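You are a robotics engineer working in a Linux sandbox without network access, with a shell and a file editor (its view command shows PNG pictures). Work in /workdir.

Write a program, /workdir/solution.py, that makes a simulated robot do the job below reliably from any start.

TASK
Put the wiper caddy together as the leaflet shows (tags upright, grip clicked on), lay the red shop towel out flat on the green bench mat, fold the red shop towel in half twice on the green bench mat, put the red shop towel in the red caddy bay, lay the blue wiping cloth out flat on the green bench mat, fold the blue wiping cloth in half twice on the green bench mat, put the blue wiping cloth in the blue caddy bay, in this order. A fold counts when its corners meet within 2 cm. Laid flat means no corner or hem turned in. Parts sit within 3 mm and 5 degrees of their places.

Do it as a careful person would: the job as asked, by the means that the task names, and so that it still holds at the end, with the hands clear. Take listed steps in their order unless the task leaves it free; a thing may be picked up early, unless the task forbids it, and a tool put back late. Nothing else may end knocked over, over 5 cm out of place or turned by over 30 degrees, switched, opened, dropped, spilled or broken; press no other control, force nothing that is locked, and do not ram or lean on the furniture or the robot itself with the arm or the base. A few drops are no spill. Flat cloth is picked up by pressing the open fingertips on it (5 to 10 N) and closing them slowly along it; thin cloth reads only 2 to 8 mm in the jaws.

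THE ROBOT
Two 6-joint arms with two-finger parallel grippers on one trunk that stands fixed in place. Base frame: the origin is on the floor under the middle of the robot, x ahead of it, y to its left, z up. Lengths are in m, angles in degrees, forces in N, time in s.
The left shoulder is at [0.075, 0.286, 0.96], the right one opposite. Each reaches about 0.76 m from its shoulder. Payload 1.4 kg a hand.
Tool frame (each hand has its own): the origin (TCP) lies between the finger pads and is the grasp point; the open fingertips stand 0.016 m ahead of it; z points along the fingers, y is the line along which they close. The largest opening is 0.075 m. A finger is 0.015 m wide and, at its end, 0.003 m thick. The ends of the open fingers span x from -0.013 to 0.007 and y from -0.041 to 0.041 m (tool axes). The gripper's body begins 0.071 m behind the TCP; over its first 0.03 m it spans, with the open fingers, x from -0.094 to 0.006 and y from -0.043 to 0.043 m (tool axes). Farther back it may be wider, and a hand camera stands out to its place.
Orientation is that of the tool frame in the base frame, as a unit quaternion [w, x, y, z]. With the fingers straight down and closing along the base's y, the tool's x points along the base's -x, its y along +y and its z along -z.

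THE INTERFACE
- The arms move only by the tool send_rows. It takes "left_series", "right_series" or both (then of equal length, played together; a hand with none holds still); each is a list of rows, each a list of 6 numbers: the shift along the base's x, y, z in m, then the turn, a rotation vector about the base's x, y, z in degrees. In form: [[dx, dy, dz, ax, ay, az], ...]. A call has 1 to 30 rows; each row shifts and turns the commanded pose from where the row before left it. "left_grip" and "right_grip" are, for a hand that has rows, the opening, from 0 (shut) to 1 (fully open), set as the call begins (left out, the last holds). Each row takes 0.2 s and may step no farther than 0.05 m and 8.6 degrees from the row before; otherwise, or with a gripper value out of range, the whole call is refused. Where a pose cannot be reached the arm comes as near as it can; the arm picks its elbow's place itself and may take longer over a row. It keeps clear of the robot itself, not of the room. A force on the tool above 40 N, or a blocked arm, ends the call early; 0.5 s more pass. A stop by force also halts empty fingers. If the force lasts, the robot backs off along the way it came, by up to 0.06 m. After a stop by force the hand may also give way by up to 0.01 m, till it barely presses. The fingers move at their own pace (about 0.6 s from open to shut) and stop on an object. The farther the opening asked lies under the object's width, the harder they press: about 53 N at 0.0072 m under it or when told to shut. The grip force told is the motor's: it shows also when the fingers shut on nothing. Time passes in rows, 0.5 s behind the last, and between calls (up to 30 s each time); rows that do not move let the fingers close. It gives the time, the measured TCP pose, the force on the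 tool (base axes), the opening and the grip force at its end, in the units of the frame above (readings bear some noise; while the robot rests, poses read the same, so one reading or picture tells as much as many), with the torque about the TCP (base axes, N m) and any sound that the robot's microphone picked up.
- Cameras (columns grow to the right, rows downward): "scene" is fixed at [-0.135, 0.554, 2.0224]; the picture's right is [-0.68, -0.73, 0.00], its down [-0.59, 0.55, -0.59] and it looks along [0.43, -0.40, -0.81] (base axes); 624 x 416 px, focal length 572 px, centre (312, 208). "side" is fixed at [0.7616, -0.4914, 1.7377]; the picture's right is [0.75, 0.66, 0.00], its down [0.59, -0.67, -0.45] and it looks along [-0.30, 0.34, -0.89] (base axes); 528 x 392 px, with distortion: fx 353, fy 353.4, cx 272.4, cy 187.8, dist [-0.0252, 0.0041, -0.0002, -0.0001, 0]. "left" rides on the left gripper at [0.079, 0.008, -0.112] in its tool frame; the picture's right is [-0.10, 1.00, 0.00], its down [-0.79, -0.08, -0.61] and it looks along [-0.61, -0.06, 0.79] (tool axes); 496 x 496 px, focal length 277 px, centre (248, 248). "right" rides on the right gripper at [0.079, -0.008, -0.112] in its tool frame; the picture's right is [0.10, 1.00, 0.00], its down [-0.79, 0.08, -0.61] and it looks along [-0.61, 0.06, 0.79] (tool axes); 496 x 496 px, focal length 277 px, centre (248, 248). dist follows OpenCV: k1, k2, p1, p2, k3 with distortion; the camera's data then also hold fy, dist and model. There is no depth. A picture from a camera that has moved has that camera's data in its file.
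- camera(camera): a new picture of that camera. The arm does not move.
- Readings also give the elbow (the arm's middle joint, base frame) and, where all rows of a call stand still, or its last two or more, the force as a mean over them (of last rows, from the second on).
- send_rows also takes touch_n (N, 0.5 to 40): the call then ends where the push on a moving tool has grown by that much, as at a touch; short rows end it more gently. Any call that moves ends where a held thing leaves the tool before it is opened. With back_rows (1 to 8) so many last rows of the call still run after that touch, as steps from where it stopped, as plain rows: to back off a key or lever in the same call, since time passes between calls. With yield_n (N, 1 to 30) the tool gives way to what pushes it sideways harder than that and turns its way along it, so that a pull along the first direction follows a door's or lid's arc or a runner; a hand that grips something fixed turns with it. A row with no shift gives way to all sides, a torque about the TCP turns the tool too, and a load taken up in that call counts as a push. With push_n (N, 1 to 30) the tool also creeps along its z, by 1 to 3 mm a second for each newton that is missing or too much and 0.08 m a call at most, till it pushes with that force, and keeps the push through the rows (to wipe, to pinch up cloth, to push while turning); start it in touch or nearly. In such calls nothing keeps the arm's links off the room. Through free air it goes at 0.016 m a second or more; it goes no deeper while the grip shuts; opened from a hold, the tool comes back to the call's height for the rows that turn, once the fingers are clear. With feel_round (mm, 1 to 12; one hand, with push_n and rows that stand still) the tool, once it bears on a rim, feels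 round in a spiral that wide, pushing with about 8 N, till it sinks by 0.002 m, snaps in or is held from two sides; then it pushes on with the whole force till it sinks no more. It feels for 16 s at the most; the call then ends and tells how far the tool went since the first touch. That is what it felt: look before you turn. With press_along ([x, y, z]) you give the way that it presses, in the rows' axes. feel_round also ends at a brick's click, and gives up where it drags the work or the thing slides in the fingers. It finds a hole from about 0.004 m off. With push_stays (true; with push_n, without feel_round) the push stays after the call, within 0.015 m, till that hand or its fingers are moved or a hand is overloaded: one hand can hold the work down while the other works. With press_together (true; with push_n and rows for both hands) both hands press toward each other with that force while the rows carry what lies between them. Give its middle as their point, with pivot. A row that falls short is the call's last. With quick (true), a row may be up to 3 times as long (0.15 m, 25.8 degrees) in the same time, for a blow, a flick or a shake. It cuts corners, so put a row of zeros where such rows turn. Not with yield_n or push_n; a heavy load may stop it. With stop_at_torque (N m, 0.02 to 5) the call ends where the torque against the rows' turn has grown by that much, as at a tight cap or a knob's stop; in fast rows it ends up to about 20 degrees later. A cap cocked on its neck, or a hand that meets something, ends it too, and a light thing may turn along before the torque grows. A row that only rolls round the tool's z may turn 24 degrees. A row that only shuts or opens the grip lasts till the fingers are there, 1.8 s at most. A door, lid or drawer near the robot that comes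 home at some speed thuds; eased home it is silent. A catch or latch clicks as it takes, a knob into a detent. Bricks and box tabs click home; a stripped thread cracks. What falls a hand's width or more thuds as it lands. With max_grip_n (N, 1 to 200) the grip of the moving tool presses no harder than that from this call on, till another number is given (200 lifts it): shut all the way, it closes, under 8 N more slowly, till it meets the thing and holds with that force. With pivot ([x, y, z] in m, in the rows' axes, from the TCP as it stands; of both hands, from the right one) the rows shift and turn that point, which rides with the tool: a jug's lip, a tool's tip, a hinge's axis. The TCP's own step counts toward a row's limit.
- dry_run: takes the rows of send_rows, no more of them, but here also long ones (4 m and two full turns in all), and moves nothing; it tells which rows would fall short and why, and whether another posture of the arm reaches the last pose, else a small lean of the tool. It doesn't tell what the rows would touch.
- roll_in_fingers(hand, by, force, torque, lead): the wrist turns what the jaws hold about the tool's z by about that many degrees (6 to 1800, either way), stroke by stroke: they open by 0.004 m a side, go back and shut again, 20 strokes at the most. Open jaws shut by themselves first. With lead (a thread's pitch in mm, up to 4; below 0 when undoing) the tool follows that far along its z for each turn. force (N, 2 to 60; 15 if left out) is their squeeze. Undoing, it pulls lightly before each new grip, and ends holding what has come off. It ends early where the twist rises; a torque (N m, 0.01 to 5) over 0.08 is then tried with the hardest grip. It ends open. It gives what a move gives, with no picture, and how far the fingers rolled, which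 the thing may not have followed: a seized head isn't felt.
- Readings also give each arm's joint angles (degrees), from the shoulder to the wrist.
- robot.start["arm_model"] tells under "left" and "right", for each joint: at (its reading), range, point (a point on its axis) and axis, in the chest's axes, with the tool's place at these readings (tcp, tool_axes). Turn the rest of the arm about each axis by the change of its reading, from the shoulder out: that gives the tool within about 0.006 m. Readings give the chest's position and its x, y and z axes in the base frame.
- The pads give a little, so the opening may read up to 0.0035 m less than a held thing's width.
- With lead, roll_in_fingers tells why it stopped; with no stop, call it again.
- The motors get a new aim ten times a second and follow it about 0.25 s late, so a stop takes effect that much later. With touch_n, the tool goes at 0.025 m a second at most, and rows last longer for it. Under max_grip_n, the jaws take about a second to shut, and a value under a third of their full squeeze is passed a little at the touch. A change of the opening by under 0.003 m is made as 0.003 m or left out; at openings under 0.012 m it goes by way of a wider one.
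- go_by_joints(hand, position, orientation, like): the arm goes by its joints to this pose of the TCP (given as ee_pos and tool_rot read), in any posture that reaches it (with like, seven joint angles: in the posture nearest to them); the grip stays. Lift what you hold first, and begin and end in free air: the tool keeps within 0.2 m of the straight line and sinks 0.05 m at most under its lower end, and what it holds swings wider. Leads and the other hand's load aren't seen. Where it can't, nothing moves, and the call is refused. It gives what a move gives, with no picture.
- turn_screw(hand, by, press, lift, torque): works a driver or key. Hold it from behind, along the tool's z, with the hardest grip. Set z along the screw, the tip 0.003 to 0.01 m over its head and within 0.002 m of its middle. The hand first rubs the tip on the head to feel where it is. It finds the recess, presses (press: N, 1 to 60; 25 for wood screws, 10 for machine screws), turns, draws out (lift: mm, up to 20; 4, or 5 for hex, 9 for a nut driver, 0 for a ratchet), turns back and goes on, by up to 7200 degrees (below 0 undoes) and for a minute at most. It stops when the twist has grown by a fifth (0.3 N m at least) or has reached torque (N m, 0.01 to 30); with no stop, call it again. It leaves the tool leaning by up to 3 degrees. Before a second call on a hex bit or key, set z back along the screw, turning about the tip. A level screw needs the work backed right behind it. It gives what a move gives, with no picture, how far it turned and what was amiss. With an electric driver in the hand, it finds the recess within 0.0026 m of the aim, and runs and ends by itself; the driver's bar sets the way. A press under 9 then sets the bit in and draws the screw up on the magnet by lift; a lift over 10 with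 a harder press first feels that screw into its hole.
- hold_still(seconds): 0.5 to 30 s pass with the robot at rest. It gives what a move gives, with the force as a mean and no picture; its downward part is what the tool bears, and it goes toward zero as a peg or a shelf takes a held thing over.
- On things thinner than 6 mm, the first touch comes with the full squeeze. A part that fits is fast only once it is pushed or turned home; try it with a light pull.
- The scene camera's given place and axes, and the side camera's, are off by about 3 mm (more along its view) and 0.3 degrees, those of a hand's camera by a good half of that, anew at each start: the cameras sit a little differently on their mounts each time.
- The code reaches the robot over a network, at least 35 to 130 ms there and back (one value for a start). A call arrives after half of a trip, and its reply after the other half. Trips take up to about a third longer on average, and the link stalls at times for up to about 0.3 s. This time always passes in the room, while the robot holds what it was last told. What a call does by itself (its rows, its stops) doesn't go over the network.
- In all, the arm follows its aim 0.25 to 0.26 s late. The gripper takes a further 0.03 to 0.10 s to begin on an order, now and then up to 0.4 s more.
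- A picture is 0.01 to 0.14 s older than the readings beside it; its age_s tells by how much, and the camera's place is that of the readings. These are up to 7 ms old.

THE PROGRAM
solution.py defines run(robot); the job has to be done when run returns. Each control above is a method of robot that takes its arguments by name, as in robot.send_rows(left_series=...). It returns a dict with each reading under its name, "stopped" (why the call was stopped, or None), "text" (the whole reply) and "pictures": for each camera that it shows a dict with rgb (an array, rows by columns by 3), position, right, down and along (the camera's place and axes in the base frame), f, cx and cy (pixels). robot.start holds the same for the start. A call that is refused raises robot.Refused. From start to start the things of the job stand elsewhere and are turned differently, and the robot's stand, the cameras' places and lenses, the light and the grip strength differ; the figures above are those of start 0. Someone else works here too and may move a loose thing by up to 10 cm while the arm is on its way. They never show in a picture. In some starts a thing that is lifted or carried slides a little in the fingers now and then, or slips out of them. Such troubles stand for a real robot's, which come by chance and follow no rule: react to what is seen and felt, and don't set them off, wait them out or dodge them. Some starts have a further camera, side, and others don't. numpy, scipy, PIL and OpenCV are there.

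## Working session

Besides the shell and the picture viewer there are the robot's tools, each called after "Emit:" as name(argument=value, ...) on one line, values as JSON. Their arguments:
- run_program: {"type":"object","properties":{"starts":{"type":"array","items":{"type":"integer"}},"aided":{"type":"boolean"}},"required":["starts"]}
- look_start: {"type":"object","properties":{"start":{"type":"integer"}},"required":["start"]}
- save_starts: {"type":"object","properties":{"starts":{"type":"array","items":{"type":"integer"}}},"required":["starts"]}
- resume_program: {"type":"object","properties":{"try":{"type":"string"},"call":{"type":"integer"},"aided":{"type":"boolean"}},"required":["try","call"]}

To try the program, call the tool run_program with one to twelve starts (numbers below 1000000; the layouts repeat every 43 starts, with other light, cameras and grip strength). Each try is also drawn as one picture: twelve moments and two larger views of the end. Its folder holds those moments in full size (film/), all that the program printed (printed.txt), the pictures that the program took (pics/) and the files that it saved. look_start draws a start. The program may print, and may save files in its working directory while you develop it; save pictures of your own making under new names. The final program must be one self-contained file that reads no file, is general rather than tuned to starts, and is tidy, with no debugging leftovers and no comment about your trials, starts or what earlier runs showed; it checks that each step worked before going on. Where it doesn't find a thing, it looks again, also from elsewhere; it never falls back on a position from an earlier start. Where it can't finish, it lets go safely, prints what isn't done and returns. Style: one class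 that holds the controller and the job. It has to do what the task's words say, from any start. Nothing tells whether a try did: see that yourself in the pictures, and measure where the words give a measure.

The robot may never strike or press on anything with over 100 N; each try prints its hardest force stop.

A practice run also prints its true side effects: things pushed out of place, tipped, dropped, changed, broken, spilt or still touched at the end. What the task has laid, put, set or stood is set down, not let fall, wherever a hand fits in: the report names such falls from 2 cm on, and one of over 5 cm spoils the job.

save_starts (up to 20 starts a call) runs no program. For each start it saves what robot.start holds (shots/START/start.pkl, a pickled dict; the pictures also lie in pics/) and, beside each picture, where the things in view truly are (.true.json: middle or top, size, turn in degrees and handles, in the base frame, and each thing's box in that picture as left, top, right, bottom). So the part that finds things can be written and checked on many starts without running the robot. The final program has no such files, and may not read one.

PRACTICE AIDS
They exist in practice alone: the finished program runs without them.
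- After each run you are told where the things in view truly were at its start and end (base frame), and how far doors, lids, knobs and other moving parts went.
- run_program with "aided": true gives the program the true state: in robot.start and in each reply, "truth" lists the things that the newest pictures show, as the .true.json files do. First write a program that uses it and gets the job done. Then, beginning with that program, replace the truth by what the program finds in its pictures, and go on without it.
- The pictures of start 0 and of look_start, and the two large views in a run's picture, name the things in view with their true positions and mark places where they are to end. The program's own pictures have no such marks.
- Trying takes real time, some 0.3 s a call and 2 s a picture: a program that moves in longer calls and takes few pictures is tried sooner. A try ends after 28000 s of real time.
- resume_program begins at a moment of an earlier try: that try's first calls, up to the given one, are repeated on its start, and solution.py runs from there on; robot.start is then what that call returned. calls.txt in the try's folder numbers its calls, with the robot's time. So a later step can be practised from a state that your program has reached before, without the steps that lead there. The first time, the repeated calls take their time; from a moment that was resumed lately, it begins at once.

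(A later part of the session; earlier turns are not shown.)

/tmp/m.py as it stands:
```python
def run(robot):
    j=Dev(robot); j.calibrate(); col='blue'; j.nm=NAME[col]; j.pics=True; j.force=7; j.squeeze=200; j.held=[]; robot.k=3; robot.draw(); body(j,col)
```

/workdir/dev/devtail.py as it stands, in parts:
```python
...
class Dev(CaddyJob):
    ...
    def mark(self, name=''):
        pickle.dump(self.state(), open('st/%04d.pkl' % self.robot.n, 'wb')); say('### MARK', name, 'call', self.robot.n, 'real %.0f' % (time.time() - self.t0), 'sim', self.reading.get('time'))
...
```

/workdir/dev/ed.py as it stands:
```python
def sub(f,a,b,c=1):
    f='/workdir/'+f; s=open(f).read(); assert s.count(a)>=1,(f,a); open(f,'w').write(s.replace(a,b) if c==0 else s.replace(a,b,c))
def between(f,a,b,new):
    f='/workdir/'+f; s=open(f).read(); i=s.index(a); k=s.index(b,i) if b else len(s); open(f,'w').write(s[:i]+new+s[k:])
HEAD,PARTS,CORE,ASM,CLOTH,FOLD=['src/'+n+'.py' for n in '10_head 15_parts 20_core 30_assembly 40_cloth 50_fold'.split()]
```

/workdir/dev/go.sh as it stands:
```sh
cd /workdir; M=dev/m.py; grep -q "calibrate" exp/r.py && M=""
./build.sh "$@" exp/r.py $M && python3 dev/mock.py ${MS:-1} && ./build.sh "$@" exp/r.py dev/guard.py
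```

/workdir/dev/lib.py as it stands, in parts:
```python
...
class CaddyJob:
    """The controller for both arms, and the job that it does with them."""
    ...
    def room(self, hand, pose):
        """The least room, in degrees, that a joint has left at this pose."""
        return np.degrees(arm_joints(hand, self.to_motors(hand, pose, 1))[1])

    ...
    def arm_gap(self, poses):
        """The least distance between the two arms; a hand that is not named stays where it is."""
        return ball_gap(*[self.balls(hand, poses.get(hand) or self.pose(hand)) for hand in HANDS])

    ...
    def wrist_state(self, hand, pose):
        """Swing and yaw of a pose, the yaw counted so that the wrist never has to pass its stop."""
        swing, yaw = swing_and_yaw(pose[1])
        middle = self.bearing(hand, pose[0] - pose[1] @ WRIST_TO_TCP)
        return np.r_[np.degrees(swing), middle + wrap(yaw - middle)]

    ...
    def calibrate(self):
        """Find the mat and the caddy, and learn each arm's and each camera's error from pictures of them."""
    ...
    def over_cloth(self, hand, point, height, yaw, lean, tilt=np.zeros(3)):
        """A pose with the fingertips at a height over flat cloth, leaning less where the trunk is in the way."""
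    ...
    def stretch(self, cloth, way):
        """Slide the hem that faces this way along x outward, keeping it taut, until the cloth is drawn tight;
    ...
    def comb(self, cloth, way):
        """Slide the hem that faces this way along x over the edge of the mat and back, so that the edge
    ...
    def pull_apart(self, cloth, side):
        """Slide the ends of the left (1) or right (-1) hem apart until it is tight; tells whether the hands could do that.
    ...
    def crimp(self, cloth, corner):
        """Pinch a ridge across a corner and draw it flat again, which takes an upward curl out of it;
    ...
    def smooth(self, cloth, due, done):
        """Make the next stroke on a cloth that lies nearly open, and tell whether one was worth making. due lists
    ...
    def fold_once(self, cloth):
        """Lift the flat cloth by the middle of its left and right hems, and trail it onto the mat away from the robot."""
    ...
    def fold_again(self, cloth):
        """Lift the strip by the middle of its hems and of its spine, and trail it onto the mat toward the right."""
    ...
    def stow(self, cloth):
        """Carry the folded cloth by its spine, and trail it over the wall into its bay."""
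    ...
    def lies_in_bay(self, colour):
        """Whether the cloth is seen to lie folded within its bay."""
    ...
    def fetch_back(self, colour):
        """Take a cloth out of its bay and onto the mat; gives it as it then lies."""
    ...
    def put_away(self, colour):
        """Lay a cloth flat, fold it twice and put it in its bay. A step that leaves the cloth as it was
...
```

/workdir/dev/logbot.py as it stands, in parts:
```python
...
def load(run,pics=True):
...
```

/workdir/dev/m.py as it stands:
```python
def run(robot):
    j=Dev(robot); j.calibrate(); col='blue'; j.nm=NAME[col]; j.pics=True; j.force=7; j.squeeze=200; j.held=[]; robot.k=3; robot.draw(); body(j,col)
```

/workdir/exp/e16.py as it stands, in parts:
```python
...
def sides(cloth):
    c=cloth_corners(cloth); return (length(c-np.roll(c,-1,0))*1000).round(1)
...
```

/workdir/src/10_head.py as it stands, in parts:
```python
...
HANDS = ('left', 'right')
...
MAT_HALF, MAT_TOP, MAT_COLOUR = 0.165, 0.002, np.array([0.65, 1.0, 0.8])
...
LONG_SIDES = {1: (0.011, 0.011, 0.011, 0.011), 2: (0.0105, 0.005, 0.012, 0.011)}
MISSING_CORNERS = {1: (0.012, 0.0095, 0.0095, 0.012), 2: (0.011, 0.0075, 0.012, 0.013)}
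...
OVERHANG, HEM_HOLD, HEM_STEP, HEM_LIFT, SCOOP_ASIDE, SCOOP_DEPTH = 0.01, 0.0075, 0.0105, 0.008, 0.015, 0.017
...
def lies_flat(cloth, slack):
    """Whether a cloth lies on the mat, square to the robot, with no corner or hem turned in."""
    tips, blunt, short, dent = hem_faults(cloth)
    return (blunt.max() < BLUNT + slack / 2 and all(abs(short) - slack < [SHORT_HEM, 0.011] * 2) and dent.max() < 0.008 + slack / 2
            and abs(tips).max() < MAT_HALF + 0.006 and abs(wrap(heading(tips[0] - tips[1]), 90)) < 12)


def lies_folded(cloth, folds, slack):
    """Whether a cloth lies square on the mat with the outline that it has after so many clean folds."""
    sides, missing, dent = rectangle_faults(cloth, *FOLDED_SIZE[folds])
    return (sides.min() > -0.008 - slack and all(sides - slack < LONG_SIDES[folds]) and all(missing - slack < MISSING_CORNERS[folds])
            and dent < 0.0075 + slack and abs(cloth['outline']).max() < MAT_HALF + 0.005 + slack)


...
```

```bash
cd /workdir; cat > /tmp/e.py <<'E'
from ed import *
sub(HEAD,'''    return (sides.min() > -0.008 - slack and all(sides - slack < LONG_SIDES[folds]) and all(missing - slack < MISSING_CORNERS[folds])
            and dent < 0.0075 + slack and abs(cloth['outline']).max() < MAT_HALF + 0.005 + slack)''','''    return max(-sides.min() - 0.005 - 0.003 * folds, *(sides - LONG_SIDES[folds]), *(missing - MISSING_CORNERS[folds]),
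               dent - 0.0075, abs(cloth['outline']).max() - MAT_HALF - 0.005) < slack''')
E
cd dev; PYTHONPATH=.:$PYTHONPATH python3 /tmp/e.py; cd ..
cat > exp/r.py <<'E'
class Late(Exception): pass
def run(robot):
    global HEM_LIFT, SCOOP_ASIDE
    j=Dev(robot); j.calibrate(); j.mark('cal'); mock='mock' in os.getcwd()
    s=int(os.getcwd().split('start')[-1]); j.random=np.random.default_rng(s)
    HEM_LIFT=(0.007,0.010)[s//2%2]; SCOOP_ASIDE=(0.015,0.025)[s%2]; say('VAR',HEM_LIFT,SCOOP_ASIDE)
    survey=j.survey
    def timed(c):
        r=survey(c)
        if j.reading['time']>700 and not j.pics and not (r and lies_flat(r,0.004)) or j.reading['time']>850: raise Late
        return r
    Dev.survey=lambda self,c: timed(c)
    try:
        for col in ('red','blue')[::1-2*(s%2)]:
            j.nm=NAME[col]; say('ACT',col); j.put_away(col); say('DONE',col,j.reading['time'])
    except (Late,RuntimeError) as e:
        say('END',repr(e))
        if mock:
            cloth=survey(col)
            for w in (1,-1): print(j.stretch(cloth,w), j.comb(cloth,w), j.pull_apart(cloth,w))
            for k in range(4): survey(col); print('crimp', j.crimp(cloth,k))
            due,done=[1,-1],[]
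            while j.smooth(cloth,due,done): pass
            j.fold_once(cloth); j.fold_again(cloth); j.stow(cloth); j.lies_in_bay(col); Dev.survey=lambda self,c: survey(c); j.fetch_back(col)
E
cp exp/r.py exp/batch057.py; time bash dev/go.sh 2>&1 | tail -20; cat dev/t66.py | head -40
```

```text
True True True
True True True
crimp True
crimp True
crimp True
crimp True
ok sim 1007 real 90
from tops import *
import glob,re
for d in sorted(glob.glob('/workdir/runs/05[056]_start*')):
    R={e[0]:e for e in load(d,False)}; sts=sorted(glob.glob(d+'/st/*.pkl'))
    try: P=allp(d+'/plans.pkl')
    except Exception: continue
    j=CaddyJob.__new__(CaddyJob); j.__dict__.update(pickle.load(open(sts[-1],'rb')))
    for n,p in P:
        if len(p)<2 or n+1 not in R or p['left'][0][1]-p['right'][0][1]>0.12 and 'other arm' not in R[n+1][3].get('text',''): continue
        bad='other arm' in R[n+1][3].get('text','')
        if d[14:17]!='056' and not bad: continue
        j.reading=R[n+1][3]; a,b=[arm_balls(h,j.read_pose(h)) for h in HANDS]; G=length(a[0][:,None]-b[0][None])-a[1][:,None]-b[1][None]
        print(d[-3:],n,'BAD' if bad else 'ok ','plan gap %.3f now %.3f'%(j.arm_gap(p),G.min()),tuple(map(int,np.unravel_index(G.argmin(),G.shape))),[((p[h][0][:2]*1000).round().astype(int).tolist(),int(j.wrist_state(h,p[h])[3])) for h in HANDS])
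real	1m31.631s
user	1m27.122s
sys	0m2.213s
```

```bash
cd /workdir/dev; cat > t70.py <<'E'
from tops import *
import glob
for s in (307,312,314):
    d='/workdir/runs/056_start%d'%s
    j=CaddyJob.__new__(CaddyJob); j.__dict__.update(pickle.load(open(sorted(glob.glob(d+'/st/*.pkl'))[-1],'rb')))
    sp=np.clip(0.455-j.bench[0][0],-0.02,0.12); print(j.bench[0].round(3))
    for y,h,t in ((0.187,0.137,30),(0.222,0.137,30),(0.217,0.123,30),(0.157,0.097,35),(0.07,0.045,50),(0.04,0.022,55)):
        P={'right':j.over_cloth('right',(sp-0.128,y),h,0,20,-t*Y),'left':j.over_cloth('left',(sp-0.028,y),h,0,2,(45-t)*Y)}
        print(y,[(j.wrist_state(k,P[k]).round().tolist(),round(j.room(k,P[k]))) for k in HANDS],round(j.arm_gap(P),3))
E
python3 t70.py
```

```text
[0.426 0.001 0.74 ]
0.187 [([-15.0, -2.0, 0.0, 0.0], 26), ([29.0, -21.0, 0.0, -5.0], 52)] 0.023
0.222 [([-15.0, -2.0, 0.0, 0.0], 25), ([29.0, -21.0, 0.0, -5.0], 38)] 0.023
0.217 [([-15.0, -2.0, 0.0, 0.0], 28), ([29.0, -21.0, 0.0, -5.0], 43)] 0.023
0.157 [([-10.0, -2.0, 0.0, 0.0], 32), ([33.0, -21.0, 0.0, -6.0], 55)] 0.023
0.07 [([5.0, -2.0, 0.0, -0.0], 24), ([48.0, -23.0, 0.0, -9.0], 41)] 0.023
0.04 [([10.0, -2.0, 0.0, -0.0], 14), ([52.0, -23.0, 0.0, -10.0], 34)] 0.023
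[ 0.373 -0.152  0.74 ]
0.187 [([-15.0, -2.0, 0.0, 0.0], 26), ([29.0, -21.0, 0.0, -5.0], 60)] 0.023
0.222 [([-15.0, -2.0, 0.0, 0.0], 27), ([29.0, -21.0, 0.0, -5.0], 64)] 0.023
0.217 [([-15.0, -2.0, 0.0, 0.0], 30), ([29.0, -21.0, 0.0, -5.0], 64)] 0.023
0.157 [([-10.0, -2.0, 0.0, 0.0], 26), ([33.0, -21.0, 0.0, -6.0], 46)] 0.023
0.07 [([-3.0, -11.0, 0.0, 0.0], 8), ([48.0, -23.0, 0.0, -9.0], 27)] 0.017
0.04 [([-5.0, -15.0, 0.0, 1.0], 9), ([52.0, -23.0, 0.0, -10.0], 26)] 0.017
[ 0.425 -0.048  0.74 ]
0.187 [([-15.0, -2.0, 0.0, 0.0], 25), ([29.0, -21.0, 0.0, -5.0], 57)] 0.023
0.222 [([-15.0, -2.0, 0.0, 0.0], 24), ([29.0, -21.0, 0.0, -5.0], 54)] 0.023
0.217 [([-15.0, -2.0, 0.0, 0.0], 27), ([29.0, -21.0, 0.0, -5.0], 55)] 0.023
0.157 [([-10.0, -2.0, 0.0, 0.0], 29), ([33.0, -21.0, 0.0, -6.0], 58)] 0.023
0.07 [([5.0, -2.0, 0.0, -0.0], 11), ([48.0, -23.0, 0.0, -9.0], 34)] 0.023
0.04 [([6.0, -7.0, 0.0, 0.0], 9), ([52.0, -23.0, 0.0, -10.0], 29)] 0.019
```

Emit:
run_program(starts=[301,302,303,304,309,317,318,319,320,322,326,328], aided=true)

```text
start 301: the program ran to its end; ended at 702 s after 391 calls; force stops 0; side effects: none; picture: runs/057_start301/film.png
truly, at the start (base frame, m): divider middle [0.343, -0.488, 0.788], turned -26.0 degrees; red tag middle [0.505, -0.484, 0.781], turned -14.0 degrees; blue tag middle [0.684, -0.457, 0.781], turned 1.0 degrees; carry grip middle [0.725, -0.234, 0.753], turned 82.0 degrees; red shop towel middle [0.385, 0.367, 0.757], its own corners [[0.421, 0.393, 0.741], [0.484, 0.347, 0.751], [0.322, 0.344, 0.741], [0.343, 0.448, 0.748]], 26% lying open; green bench mat top [0.425, 0.0, 0.742], turned -90.0 degrees; red caddy bay top [0.368, -0.305, 0.744], turned -90.0 degrees; blue wiping cloth middle [0.598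, 0.36, 0.759], its own corners [[0.52, 0.364, 0.741], [0.518, 0.301, 0.741], [0.587, 0.279, 0.753], [0.63, 0.467, 0.741]], 23% lying open; blue caddy bay top [0.562, -0.305, 0.744], turned -90.0 degrees; divider stand middle [0.343, -0.488, 0.753], turned -26.0 degrees; first tag stand middle [0.505, -0.484, 0.753], turned -14.0 degrees; wiper caddy middle [0.465, -0.301, 0.765], turned -90.0 degrees
truly, at the end (base frame, m): divider middle [0.343, -0.488, 0.788], turned -26.0 degrees; red tag middle [0.505, -0.484, 0.781], turned -14.0 degrees; blue tag middle [0.684, -0.457, 0.781], turned 1.0 degrees; carry grip middle [0.725, -0.234, 0.753], turned 82.0 degrees; red shop towel middle [0.405, 0.01, 0.745], its own corners [[0.551, 0.138, 0.748], [0.275, 0.148, 0.747], [0.268, -0.126, 0.743], [0.515, -0.135, 0.743]], 95% lying open; green bench mat top [0.425, 0.0, 0.742], turned -90.0 degrees; red caddy bay top [0.368, -0.305, 0.744], turned -90.0 degrees; blue wiping cloth middle [0.558, -0.289, 0.749], its own corners [[0.493, -0.222, 0.748], [0.495, -0.229, 0.745], [0.496, -0.226, 0.76], [0.491, -0.223, 0.749]], 27% lying open; blue caddy bay top [0.562, -0.305, 0.744], turned -90.0 degrees; divider stand middle [0.343, -0.488, 0.753], turned -26.0 degrees; wiper caddy middle [0.465, -0.301, 0.765], turned -90.0 degrees; first tag stand middle [0.505, -0.484, 0.753], turned -14.0 degrees; leaflet middle [0.744, 0.055, 0.873], turned -86.0 degrees

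start 302: the program ran to its end; ended at 702 s after 409 calls; force stops 2, the hardest at 40 N; side effects: none; picture: runs/057_start302/film.png
truly, at the start (base frame, m): divider middle [0.368, -0.459, 0.788], turned -1.0 degrees; red tag middle [0.524, -0.501, 0.781], turned 30.0 degrees; blue tag middle [0.659, -0.488, 0.781], turned -4.0 degrees; carry grip middle [0.763, -0.277, 0.753], turned 112.0 degrees; red shop towel middle [0.36, 0.344, 0.76], its own corners [[0.394, 0.365, 0.741], [0.454, 0.318, 0.752], [0.294, 0.315, 0.741], [0.316, 0.417, 0.741]], 24% lying open; green bench mat top [0.425, 0.0, 0.742], turned -90.0 degrees; red caddy bay top [0.368, -0.305, 0.744], turned -90.0 degrees; blue wiping cloth middle [0.564, 0.319, 0.759], its own corners [[0.501, 0.311, 0.741], [0.533, 0.231, 0.744], [0.567, 0.224, 0.75], [0.559, 0.442, 0.741]], 22% lying open; blue caddy bay top [0.562, -0.305, 0.744], turned -90.0 degrees; divider stand middle [0.368, -0.459, 0.753], turned -1.0 degrees; first tag stand middle [0.524, -0.501, 0.753], turned 30.0 degrees; wiper caddy middle [0.465, -0.301, 0.765], turned -90.0 degrees
truly, at the end (base frame, m): divider middle [0.368, -0.459, 0.788], turned -1.0 degrees; red tag middle [0.524, -0.501, 0.781], turned 30.0 degrees; blue tag middle [0.659, -0.488, 0.781], turned -4.0 degrees; carry grip middle [0.763, -0.277, 0.753], turned 112.0 degrees; red shop towel middle [0.373, -0.006, 0.75], its own corners [[0.257, -0.063, 0.762], [0.279, 0.086, 0.754], [0.484, 0.129, 0.748], [0.47, -0.144, 0.743]], 66% lying open; green bench mat top [0.425, 0.0, 0.742], turned -90.0 degrees; red caddy bay top [0.368, -0.305, 0.744], turned -90.0 degrees; blue wiping cloth middle [0.564, 0.319, 0.759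], its own corners [[0.501, 0.311, 0.741], [0.533, 0.231, 0.744], [0.567, 0.224, 0.75], [0.559, 0.442, 0.741]], 22% lying open; blue caddy bay top [0.562, -0.305, 0.744], turned -90.0 degrees; wiper caddy middle [0.465, -0.301, 0.765], turned -90.0 degrees

start 303: the program ran to its end; ended at 836 s after 478 calls; force stops 0; side effects: none; picture: runs/057_start303/film.png
truly, at the start (base frame, m): divider middle [0.369, -0.472, 0.788], turned 8.0 degrees; red tag middle [0.52, -0.451, 0.781], turned -5.0 degrees; blue tag middle [0.63, -0.497, 0.781], turned -30.0 degrees; carry grip middle [0.631, -0.025, 0.753], turned 78.0 degrees; red shop towel middle [0.363, 0.287, 0.758], its own corners [[0.396, 0.308, 0.741], [0.455, 0.256, 0.748], [0.286, 0.293, 0.741], [0.32, 0.357, 0.741]], 25% lying open; green bench mat top [0.425, 0.0, 0.742], turned -90.0 degrees; red caddy bay top [0.368, -0.305, 0.744], turned -90.0 degrees; blue wiping cloth middle [0.584, 0.342, 0.76], its own corners [[0.513, 0.322, 0.741], [0.56, 0.25, 0.741], [0.622, 0.306, 0.78], [0.595, 0.464, 0.741]], 24% lying open; blue caddy bay top [0.562, -0.305, 0.744], turned -90.0 degrees; divider stand middle [0.369, -0.472, 0.753], turned 8.0 degrees; wiper caddy middle [0.465, -0.301, 0.765], turned -90.0 degrees; first tag stand middle [0.52, -0.451, 0.753], turned -5.0 degrees; second tag stand middle [0.63, -0.497, 0.753], turned -30.0 degrees
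truly, at the end (base frame, m): divider middle [0.369, -0.472, 0.788], turned 8.0 degrees; red tag middle [0.52, -0.451, 0.781], turned -5.0 degrees; blue tag middle [0.63, -0.497, 0.781], turned -30.0 degrees; carry grip middle [0.631, -0.025, 0.753], turned 78.0 degrees; red shop towel middle [0.388, -0.036, 0.752], its own corners [[0.507, -0.112, 0.743], [0.383, -0.121, 0.743], [0.252, 0.054, 0.744], [0.477, 0.073, 0.744]], 51% lying open; green bench mat top [0.425, 0.0, 0.742], turned -90.0 degrees; red caddy bay top [0.368, -0.305, 0.744], turned -90.0 degrees; blue wiping cloth middle [0.558, -0.306, 0.751], its own corners [[0.5, -0.248, 0.765], [0.494, -0.25, 0.745], [0.493, -0.242, 0.745], [0.491, -0.246, 0.746]], 26% lying open; blue caddy bay top [0.562, -0.305, 0.744], turned -90.0 degrees; wiper caddy middle [0.465, -0.301, 0.765], turned -90.0 degrees

start 304: the program ran to its end; ended at 712 s after 401 calls; force stops 0; side effects: none; picture: runs/057_start304/film.png
truly, at the start (base frame, m): divider middle [0.36, -0.461, 0.788], turned -4.0 degrees; red tag middle [0.521, -0.457, 0.781], turned -16.0 degrees; blue tag middle [0.749, -0.404, 0.781], turned 30.0 degrees; carry grip middle [0.669, -0.062, 0.753], turned 90.0 degrees; red shop towel middle [0.381, 0.362, 0.757], its own corners [[0.43, 0.372, 0.741], [0.438, 0.295, 0.744], [0.29, 0.392, 0.741], [0.349, 0.449, 0.745]], 25% lying open; green bench mat top [0.425, 0.0, 0.742], turned -90.0 degrees; red caddy bay top [0.368, -0.305, 0.744], turned -90.0 degrees; blue wiping cloth middle [0.616, 0.372, 0.757], its own corners [[0.545, 0.348, 0.741], [0.612, 0.284, 0.742], [0.605, 0.264, 0.768], [0.583, 0.48, 0.741]], 23% lying open; blue caddy bay top [0.562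, -0.305, 0.744], turned -90.0 degrees; divider stand middle [0.36, -0.461, 0.753], turned -4.0 degrees; first tag stand middle [0.521, -0.457, 0.753], turned -16.0 degrees; wiper caddy middle [0.465, -0.301, 0.765], turned -90.0 degrees
truly, at the end (base frame, m): divider middle [0.36, -0.461, 0.788], turned -4.0 degrees; red tag middle [0.521, -0.457, 0.781], turned -16.0 degrees; blue tag middle [0.749, -0.404, 0.781], turned 30.0 degrees; carry grip middle [0.669, -0.062, 0.753], turned 90.0 degrees; red shop towel middle [0.366, -0.287, 0.749], its own corners [[0.309, -0.215, 0.747], [0.306, -0.22, 0.745], [0.306, -0.217, 0.755], [0.309, -0.214, 0.749]], 26% lying open; green bench mat top [0.425, 0.0, 0.742], turned -90.0 degrees; red caddy bay top [0.368, -0.305, 0.744], turned -90.0 degrees; blue wiping cloth middle [0.427, 0.002, 0.744], its own corners [[0.287, -0.135, 0.743], [0.565, -0.137, 0.749], [0.566, 0.138, 0.743], [0.297, 0.134, 0.76]], 100% lying open; blue caddy bay top [0.562, -0.305, 0.744], turned -90.0 degrees; divider stand middle [0.36, -0.461, 0.753], turned -4.0 degrees; wiper caddy middle [0.465, -0.301, 0.765], turned -90.0 degrees; first tag stand middle [0.521, -0.457, 0.753], turned -16.0 degrees

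start 309: the program ran to its end; ended at 718 s after 430 calls; force stops 0; side effects: none; picture: runs/057_start309/film.png
truly, at the start (base frame, m): divider middle [0.316, -0.516, 0.788], turned 8.0 degrees; red tag middle [0.477, -0.509, 0.781], turned 0.0 degrees; blue tag middle [0.571, -0.541, 0.781], turned 6.0 degrees; carry grip middle [0.58, -0.158, 0.753], turned 60.0 degrees; red shop towel middle [0.347, 0.328, 0.757], its own corners [[0.381, 0.34, 0.742], [0.442, 0.296, 0.762], [0.252, 0.266, 0.741], [0.276, 0.393, 0.742]], 28% lying open; green bench mat top [0.375, -0.05, 0.742], turned -90.0 degrees; red caddy bay top [0.318, -0.355, 0.744], turned -90.0 degrees; blue wiping cloth middle [0.556, 0.261, 0.759], its own corners [[0.481, 0.242, 0.741], [0.541, 0.163, 0.741], [0.58, 0.223, 0.791], [0.52, 0.379, 0.741]], 25% lying open; blue caddy bay top [0.512, -0.355, 0.744], turned -90.0 degrees; divider stand middle [0.316, -0.516, 0.753], turned 8.0 degrees; wiper caddy middle [0.415, -0.351, 0.765], turned -90.0 degrees; first tag stand middle [0.477, -0.509, 0.753], turned 0.0 degrees; second tag stand middle [0.571, -0.541, 0.753], turned 6.0 degrees
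truly, at the end (base frame, m): divider middle [0.316, -0.516, 0.788], turned 8.0 degrees; red tag middle [0.477, -0.509, 0.781], turned 0.0 degrees; blue tag middle [0.571, -0.541, 0.781], turned 6.0 degrees; carry grip middle [0.585, -0.157, 0.753], turned 64.0 degrees; red shop towel middle [0.356, -0.046, 0.746], its own corners [[0.254, 0.087, 0.743], [0.25, -0.187, 0.743], [0.487, -0.182, 0.743], [0.484, 0.094, 0.743]], 86% lying open; green bench mat top [0.375, -0.05, 0.742], turned -90.0 degrees; red caddy bay top [0.318, -0.355, 0.744], turned -90.0 degrees; blue wiping cloth middle [0.509, -0.346, 0.75], its own corners [[0.45, -0.284, 0.745], [0.453, -0.274, 0.749], [0.441, -0.275, 0.751], [0.451, -0.28, 0.757]], 27% lying open; blue caddy bay top [0.512, -0.355, 0.744], turned -90.0 degrees; wiper caddy middle [0.415, -0.351, 0.765], turned -90.0 degrees

start 317: the program ran to its end; ended at 702 s after 401 calls; force stops 0; side effects: none; picture: runs/057_start317/film.png
truly, at the start (base frame, m): divider middle [0.347, -0.5, 0.788], turned -6.0 degrees; red tag middle [0.522, -0.461, 0.781], turned -8.0 degrees; blue tag middle [0.747, -0.422, 0.781], turned -24.0 degrees; carry grip middle [0.632, -0.074, 0.753], turned -98.0 degrees; red shop towel middle [0.388, 0.307, 0.761], its own corners [[0.415, 0.32, 0.741], [0.474, 0.269, 0.751], [0.316, 0.315, 0.741], [0.346, 0.376, 0.742]], 25% lying open; green bench mat top [0.425, 0.0, 0.742], turned -90.0 degrees; red caddy bay top [0.368, -0.305, 0.744], turned -90.0 degrees; blue wiping cloth middle [0.578, 0.328, 0.762], its own corners [[0.511, 0.318, 0.741], [0.573, 0.254, 0.744], [0.602, 0.239, 0.741], [0.564, 0.438, 0.741]], 21% lying open; blue caddy bay top [0.562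, -0.305, 0.744], turned -90.0 degrees; divider stand middle [0.347, -0.5, 0.753], turned -6.0 degrees; wiper caddy middle [0.465, -0.301, 0.765], turned -90.0 degrees; first tag stand middle [0.522, -0.461, 0.753], turned -8.0 degrees
truly, at the end (base frame, m): divider middle [0.347, -0.5, 0.788], turned -6.0 degrees; red tag middle [0.522, -0.461, 0.781], turned -8.0 degrees; blue tag middle [0.747, -0.422, 0.781], turned -24.0 degrees; carry grip middle [0.632, -0.074, 0.753], turned -98.0 degrees; red shop towel middle [0.388, 0.307, 0.761], its own corners [[0.415, 0.32, 0.741], [0.474, 0.269, 0.751], [0.316, 0.315, 0.741], [0.346, 0.376, 0.742]], 25% lying open; green bench mat top [0.425, 0.0, 0.742], turned -90.0 degrees; red caddy bay top [0.368, -0.305, 0.744], turned -90.0 degrees; blue wiping cloth middle [0.412, 0.026, 0.746], its own corners [[0.562, 0.154, 0.747], [0.504, -0.115, 0.743], [0.278, -0.113, 0.745], [0.301, 0.142, 0.758]], 89% lying open; blue caddy bay top [0.562, -0.305, 0.744], turned -90.0 degrees; divider stand middle [0.347, -0.5, 0.753], turned -6.0 degrees; wiper caddy middle [0.465, -0.301, 0.765], turned -90.0 degrees; first tag stand middle [0.522, -0.461, 0.753], turned -8.0 degrees; leaflet middle [0.799, 0.082, 0.873], turned -95.0 degrees

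start 318: the program ran to its end; ended at 739 s after 413 calls; force stops 0; side effects: none; picture: runs/057_start318/film.png
truly, at the start (base frame, m): divider middle [0.376, -0.501, 0.788], turned -17.0 degrees; red tag middle [0.531, -0.478, 0.781], turned 6.0 degrees; blue tag middle [0.7, -0.463, 0.781], turned 10.0 degrees; carry grip middle [0.645, -0.106, 0.753], turned -87.0 degrees; red shop towel middle [0.342, 0.254, 0.758], its own corners [[0.38, 0.272, 0.741], [0.436, 0.223, 0.749], [0.245, 0.226, 0.741], [0.275, 0.318, 0.744]], 26% lying open; green bench mat top [0.425, 0.0, 0.742], turned -90.0 degrees; red caddy bay top [0.368, -0.305, 0.744], turned -90.0 degrees; blue wiping cloth middle [0.619, 0.35, 0.759], its own corners [[0.548, 0.334, 0.741], [0.597, 0.254, 0.741], [0.64, 0.32, 0.79], [0.618, 0.489, 0.741]], 27% lying open; blue caddy bay top [0.562, -0.305, 0.744], turned -90.0 degrees; divider stand middle [0.376, -0.501, 0.753], turned -17.0 degrees; wiper caddy middle [0.465, -0.301, 0.765], turned -90.0 degrees; first tag stand middle [0.531, -0.478, 0.753], turned 6.0 degrees
truly, at the end (base frame, m): divider middle [0.376, -0.501, 0.788], turned -17.0 degrees; red tag middle [0.531, -0.478, 0.781], turned 6.0 degrees; blue tag middle [0.7, -0.463, 0.781], turned 10.0 degrees; carry grip middle [0.647, -0.105, 0.753], turned -85.0 degrees; red shop towel middle [0.369, -0.3, 0.749], its own corners [[0.306, -0.231, 0.745], [0.316, -0.234, 0.758], [0.306, -0.236, 0.745], [0.313, -0.228, 0.745]], 27% lying open; green bench mat top [0.425, 0.0, 0.742], turned -90.0 degrees; red caddy bay top [0.368, -0.305, 0.744], turned -90.0 degrees; blue wiping cloth middle [0.415, 0.047, 0.756], its own corners [[0.417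, 0.022, 0.746], [0.411, -0.122, 0.746], [0.372, 0.053, 0.743], [0.429, 0.156, 0.743]], 41% lying open; blue caddy bay top [0.562, -0.305, 0.744], turned -90.0 degrees; wiper caddy middle [0.465, -0.301, 0.765], turned -90.0 degrees

start 319: the program ran to its end; ended at 702 s after 384 calls; force stops 0; side effects: none; picture: runs/057_start319/film.png
truly, at the start (base frame, m): divider middle [0.362, -0.498, 0.788], turned -31.0 degrees; red tag middle [0.521, -0.488, 0.781], turned -33.0 degrees; blue tag middle [0.64, -0.473, 0.781], turned 18.0 degrees; carry grip middle [0.648, -0.059, 0.753], turned -90.0 degrees; red shop towel middle [0.395, 0.256, 0.758], its own corners [[0.43, 0.291, 0.741], [0.494, 0.235, 0.744], [0.296, 0.227, 0.741], [0.336, 0.323, 0.745]], 26% lying open; green bench mat top [0.425, 0.0, 0.742], turned -90.0 degrees; red caddy bay top [0.368, -0.305, 0.744], turned -90.0 degrees; blue wiping cloth middle [0.618, 0.336, 0.76], its own corners [[0.556, 0.306, 0.741], [0.622, 0.258, 0.741], [0.618, 0.234, 0.741], [0.581, 0.462, 0.741]], 27% lying open; blue caddy bay top [0.562, -0.305, 0.744], turned -90.0 degrees; divider stand middle [0.362, -0.498, 0.753], turned -31.0 degrees; first tag stand middle [0.521, -0.488, 0.753], turned -33.0 degrees; wiper caddy middle [0.465, -0.301, 0.765], turned -90.0 degrees; second tag stand middle [0.64, -0.473, 0.753], turned 18.0 degrees
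truly, at the end (base frame, m): divider middle [0.362, -0.498, 0.788], turned -31.0 degrees; red tag middle [0.521, -0.488, 0.781], turned -33.0 degrees; blue tag middle [0.64, -0.473, 0.781], turned 18.0 degrees; carry grip middle [0.648, -0.059, 0.753], turned -90.0 degrees; red shop towel middle [0.395, 0.256, 0.758], its own corners [[0.43, 0.291, 0.741], [0.494, 0.235, 0.744], [0.296, 0.227, 0.741], [0.336, 0.323, 0.745]], 26% lying open; green bench mat top [0.425, 0.0, 0.742], turned -90.0 degrees; red caddy bay top [0.368, -0.305, 0.744], turned -90.0 degrees; blue wiping cloth middle [0.42, -0.009, 0.744], its own corners [[0.562, -0.141, 0.746], [0.289, -0.148, 0.743], [0.283, 0.123, 0.746], [0.55, 0.134, 0.743]], 99% lying open; blue caddy bay top [0.562, -0.305, 0.744], turned -90.0 degrees; divider stand middle [0.362, -0.498, 0.753], turned -31.0 degrees; wiper caddy middle [0.465, -0.301, 0.765], turned -90.0 degrees; first tag stand middle [0.521, -0.488, 0.753], turned -33.0 degrees; leaflet middle [0.806, 0.009, 0.873], turned -99.0 degrees; second tag stand middle [0.64, -0.473, 0.753], turned 18.0 degrees

start 320: the program ran to its end; ended at 717 s after 396 calls; force stops 0; side effects: none; picture: runs/057_start320/film.png
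truly, at the start (base frame, m): divider middle [0.359, -0.495, 0.788], turned -15.0 degrees; red tag middle [0.511, -0.503, 0.781], turned 9.0 degrees; blue tag middle [0.621, -0.5, 0.781], turned -18.0 degrees; carry grip middle [0.723, -0.252, 0.753], turned 149.0 degrees; red shop towel middle [0.368, 0.379, 0.76], its own corners [[0.397, 0.371, 0.741], [0.423, 0.304, 0.751], [0.291, 0.421, 0.741], [0.366, 0.458, 0.741]], 23% lying open; green bench mat top [0.425, 0.0, 0.742], turned -90.0 degrees; red caddy bay top [0.368, -0.305, 0.744], turned -90.0 degrees; blue wiping cloth middle [0.607, 0.29, 0.761], its own corners [[0.536, 0.251, 0.741], [0.594, 0.199, 0.741], [0.589, 0.2, 0.749], [0.591, 0.415, 0.741]], 25% lying open; blue caddy bay top [0.562, -0.305, 0.744], turned -90.0 degrees; divider stand middle [0.359, -0.495, 0.753], turned -15.0 degrees; first tag stand middle [0.511, -0.503, 0.753], turned 9.0 degrees; wiper caddy middle [0.465, -0.301, 0.765], turned -90.0 degrees; leaflet middle [0.753, 0.069, 0.873], turned -98.0 degrees
truly, at the end (base frame, m): divider middle [0.359, -0.495, 0.788], turned -15.0 degrees; red tag middle [0.511, -0.503, 0.781], turned 9.0 degrees; blue tag middle [0.621, -0.5, 0.781], turned -18.0 degrees; carry grip middle [0.723, -0.252, 0.753], turned 149.0 degrees; red shop towel middle [0.393, 0.011, 0.746], its own corners [[0.283, -0.111, 0.745], [0.286, 0.132, 0.753], [0.509, 0.145, 0.743], [0.504, -0.125, 0.743]], 76% lying open; green bench mat top [0.425, 0.0, 0.742], turned -90.0 degrees; red caddy bay top [0.368, -0.305, 0.744], turned -90.0 degrees; blue wiping cloth middle [0.607, 0.29, 0.761], its own corners [[0.536, 0.251, 0.741], [0.594, 0.199, 0.741], [0.589, 0.2, 0.749], [0.591, 0.415, 0.741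]], 25% lying open; blue caddy bay top [0.562, -0.305, 0.744], turned -90.0 degrees; wiper caddy middle [0.465, -0.301, 0.765], turned -90.0 degrees

start 322: the program ran to its end; ended at 730 s after 391 calls; force stops 0; side effects: none; picture: runs/057_start322/film.png
truly, at the start (base frame, m): divider middle [0.361, -0.483, 0.788], turned 2.0 degrees; red tag middle [0.528, -0.46, 0.781], turned 3.0 degrees; blue tag middle [0.497, -0.539, 0.781], turned 24.0 degrees; carry grip middle [0.667, -0.129, 0.753], turned 82.0 degrees; red shop towel middle [0.335, 0.342, 0.76], its own corners [[0.377, 0.363, 0.741], [0.421, 0.295, 0.749], [0.246, 0.35, 0.741], [0.299, 0.415, 0.741]], 29% lying open; green bench mat top [0.425, 0.0, 0.742], turned -90.0 degrees; red caddy bay top [0.368, -0.305, 0.744], turned -90.0 degrees; blue wiping cloth middle [0.563, 0.36, 0.765], its own corners [[0.504, 0.358, 0.741], [0.537, 0.272, 0.748], [0.594, 0.306, 0.741], [0.555, 0.475, 0.741]], 19% lying open; blue caddy bay top [0.562, -0.305, 0.744], turned -90.0 degrees; divider stand middle [0.361, -0.483, 0.753], turned 2.0 degrees; second tag stand middle [0.497, -0.539, 0.753], turned 24.0 degrees; first tag stand middle [0.528, -0.46, 0.753], turned 3.0 degrees; wiper caddy middle [0.465, -0.301, 0.765], turned -90.0 degrees; return spring middle [0.435, -0.853, 0.746], turned -90.0 degrees
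truly, at the end (base frame, m): divider middle [0.361, -0.483, 0.788], turned 2.0 degrees; red tag middle [0.528, -0.46, 0.781], turned 3.0 degrees; blue tag middle [0.497, -0.539, 0.781], turned 24.0 degrees; carry grip middle [0.667, -0.129, 0.753], turned 82.0 degrees; red shop towel middle [0.477, -0.007, 0.748], its own corners [[0.345, 0.105, 0.756], [0.385, -0.13, 0.749], [0.554, -0.132, 0.744], [0.572, 0.132, 0.743]], 75% lying open; green bench mat top [0.425, 0.0, 0.742], turned -90.0 degrees; red caddy bay top [0.368, -0.305, 0.744], turned -90.0 degrees; blue wiping cloth middle [0.563, 0.36, 0.765], its own corners [[0.504, 0.358, 0.741], [0.537, 0.272, 0.748], [0.594, 0.306, 0.741], [0.555, 0.475, 0.741]], 19% lying open; blue caddy bay top [0.562, -0.305, 0.744], turned -90.0 degrees; divider stand middle [0.361, -0.483, 0.753], turned 2.0 degrees; wiper caddy middle [0.465, -0.301, 0.765], turned -90.0 degrees; second tag stand middle [0.497, -0.539, 0.753], turned 24.0 degrees; first tag stand middle [0.528, -0.46, 0.753], turned 3.0 degrees; leaflet middle [0.814, -0.117, 0.873], turned -87.0 degrees

start 326: the program ran to its end; ended at 740 s after 438 calls; force stops 1, the hardest at 40 N; side effects: none; picture: runs/057_start326/film.png
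truly, at the start (base frame, m): divider middle [0.299, -0.62, 0.788], turned -2.0 degrees; red tag middle [0.466, -0.648, 0.781], turned 16.0 degrees; blue tag middle [0.569, -0.657, 0.781], turned -9.0 degrees; carry grip middle [0.683, -0.477, 0.753], turned -32.0 degrees; red shop towel middle [0.307, 0.226, 0.758], its own corners [[0.351, 0.25, 0.741], [0.395, 0.188, 0.747], [0.206, 0.239, 0.741], [0.276, 0.302, 0.743]], 25% lying open; green bench mat top [0.375, -0.15, 0.742], turned -90.0 degrees; red caddy bay top [0.318, -0.455, 0.744], turned -90.0 degrees; blue wiping cloth middle [0.528, 0.186, 0.758], its own corners [[0.465, 0.168, 0.741], [0.54, 0.09, 0.742], [0.527, 0.085, 0.759], [0.496, 0.288, 0.741]], 23% lying open; blue caddy bay top [0.512, -0.455, 0.744], turned -90.0 degrees; divider stand middle [0.299, -0.62, 0.753], turned -2.0 degrees; wiper caddy middle [0.415, -0.451, 0.765], turned -90.0 degrees; first tag stand middle [0.466, -0.648, 0.753], turned 16.0 degrees
truly, at the end (base frame, m): divider middle [0.299, -0.62, 0.788], turned -2.0 degrees; red tag middle [0.466, -0.648, 0.781], turned 16.0 degrees; blue tag middle [0.569, -0.657, 0.781], turned -9.0 degrees; carry grip middle [0.683, -0.477, 0.753], turned -32.0 degrees; red shop towel middle [0.322, -0.446, 0.751], its own corners [[0.263, -0.38, 0.749], [0.28, -0.374, 0.749], [0.267, -0.376, 0.762], [0.265, -0.378, 0.763]], 26% lying open; green bench mat top [0.375, -0.15, 0.742], turned -90.0 degrees; red caddy bay top [0.318, -0.455, 0.744], turned -90.0 degrees; blue wiping cloth middle [0.373, -0.046, 0.752], its own corners [[0.316, -0.162, 0.749], [0.386, -0.014, 0.764], [0.356, -0.017, 0.772], [0.356, -0.158, 0.745]], 31% lying open; blue caddy bay top [0.512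, -0.455, 0.744], turned -90.0 degrees; wiper caddy middle [0.415, -0.451, 0.765], turned -90.0 degrees

start 328: the program ran to its end; ended at 712 s after 385 calls; force stops 1, the hardest at 40 N; side effects: none; picture: runs/057_start328/film.png
truly, at the start (base frame, m): divider middle [0.371, -0.497, 0.788], turned -25.0 degrees; red tag middle [0.515, -0.464, 0.781], turned -2.0 degrees; blue tag middle [0.68, -0.476, 0.781], turned -14.0 degrees; carry grip middle [0.677, -0.101, 0.753], turned -100.0 degrees; red shop towel middle [0.338, 0.356, 0.758], its own corners [[0.393, 0.379, 0.741], [0.424, 0.295, 0.751], [0.246, 0.38, 0.741], [0.332, 0.419, 0.742]], 27% lying open; green bench mat top [0.425, 0.0, 0.742], turned -90.0 degrees; red caddy bay top [0.368, -0.305, 0.744], turned -90.0 degrees; blue wiping cloth middle [0.549, 0.264, 0.76], its own corners [[0.476, 0.243, 0.741], [0.535, 0.172, 0.741], [0.575, 0.201, 0.77], [0.541, 0.395, 0.741]], 25% lying open; blue caddy bay top [0.562, -0.305, 0.744], turned -90.0 degrees; divider stand middle [0.371, -0.497, 0.753], turned -25.0 degrees; first tag stand middle [0.515, -0.464, 0.753], turned -2.0 degrees; wiper caddy middle [0.465, -0.301, 0.765], turned -90.0 degrees
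truly, at the end (base frame, m): divider middle [0.371, -0.497, 0.788], turned -25.0 degrees; red tag middle [0.515, -0.464, 0.781], turned -2.0 degrees; blue tag middle [0.68, -0.476, 0.781], turned -14.0 degrees; carry grip middle [0.677, -0.101, 0.753], turned -100.0 degrees; red shop towel middle [0.42, -0.011, 0.744], its own corners [[0.555, -0.145, 0.743], [0.307, -0.127, 0.744], [0.291, 0.125, 0.747], [0.554, 0.126, 0.743]], 95% lying open; green bench mat top [0.425, 0.0, 0.742], turned -90.0 degrees; red caddy bay top [0.368, -0.305, 0.744], turned -90.0 degrees; blue wiping cloth middle [0.549, 0.264, 0.76], its own corners [[0.476, 0.243, 0.741], [0.535, 0.172, 0.741], [0.575, 0.201, 0.77], [0.541, 0.395, 0.741]], 25% lying open; blue caddy bay top [0.562, -0.305, 0.744], turned -90.0 degrees; wiper caddy middle [0.465, -0.301, 0.765], turned -90.0 degrees
```

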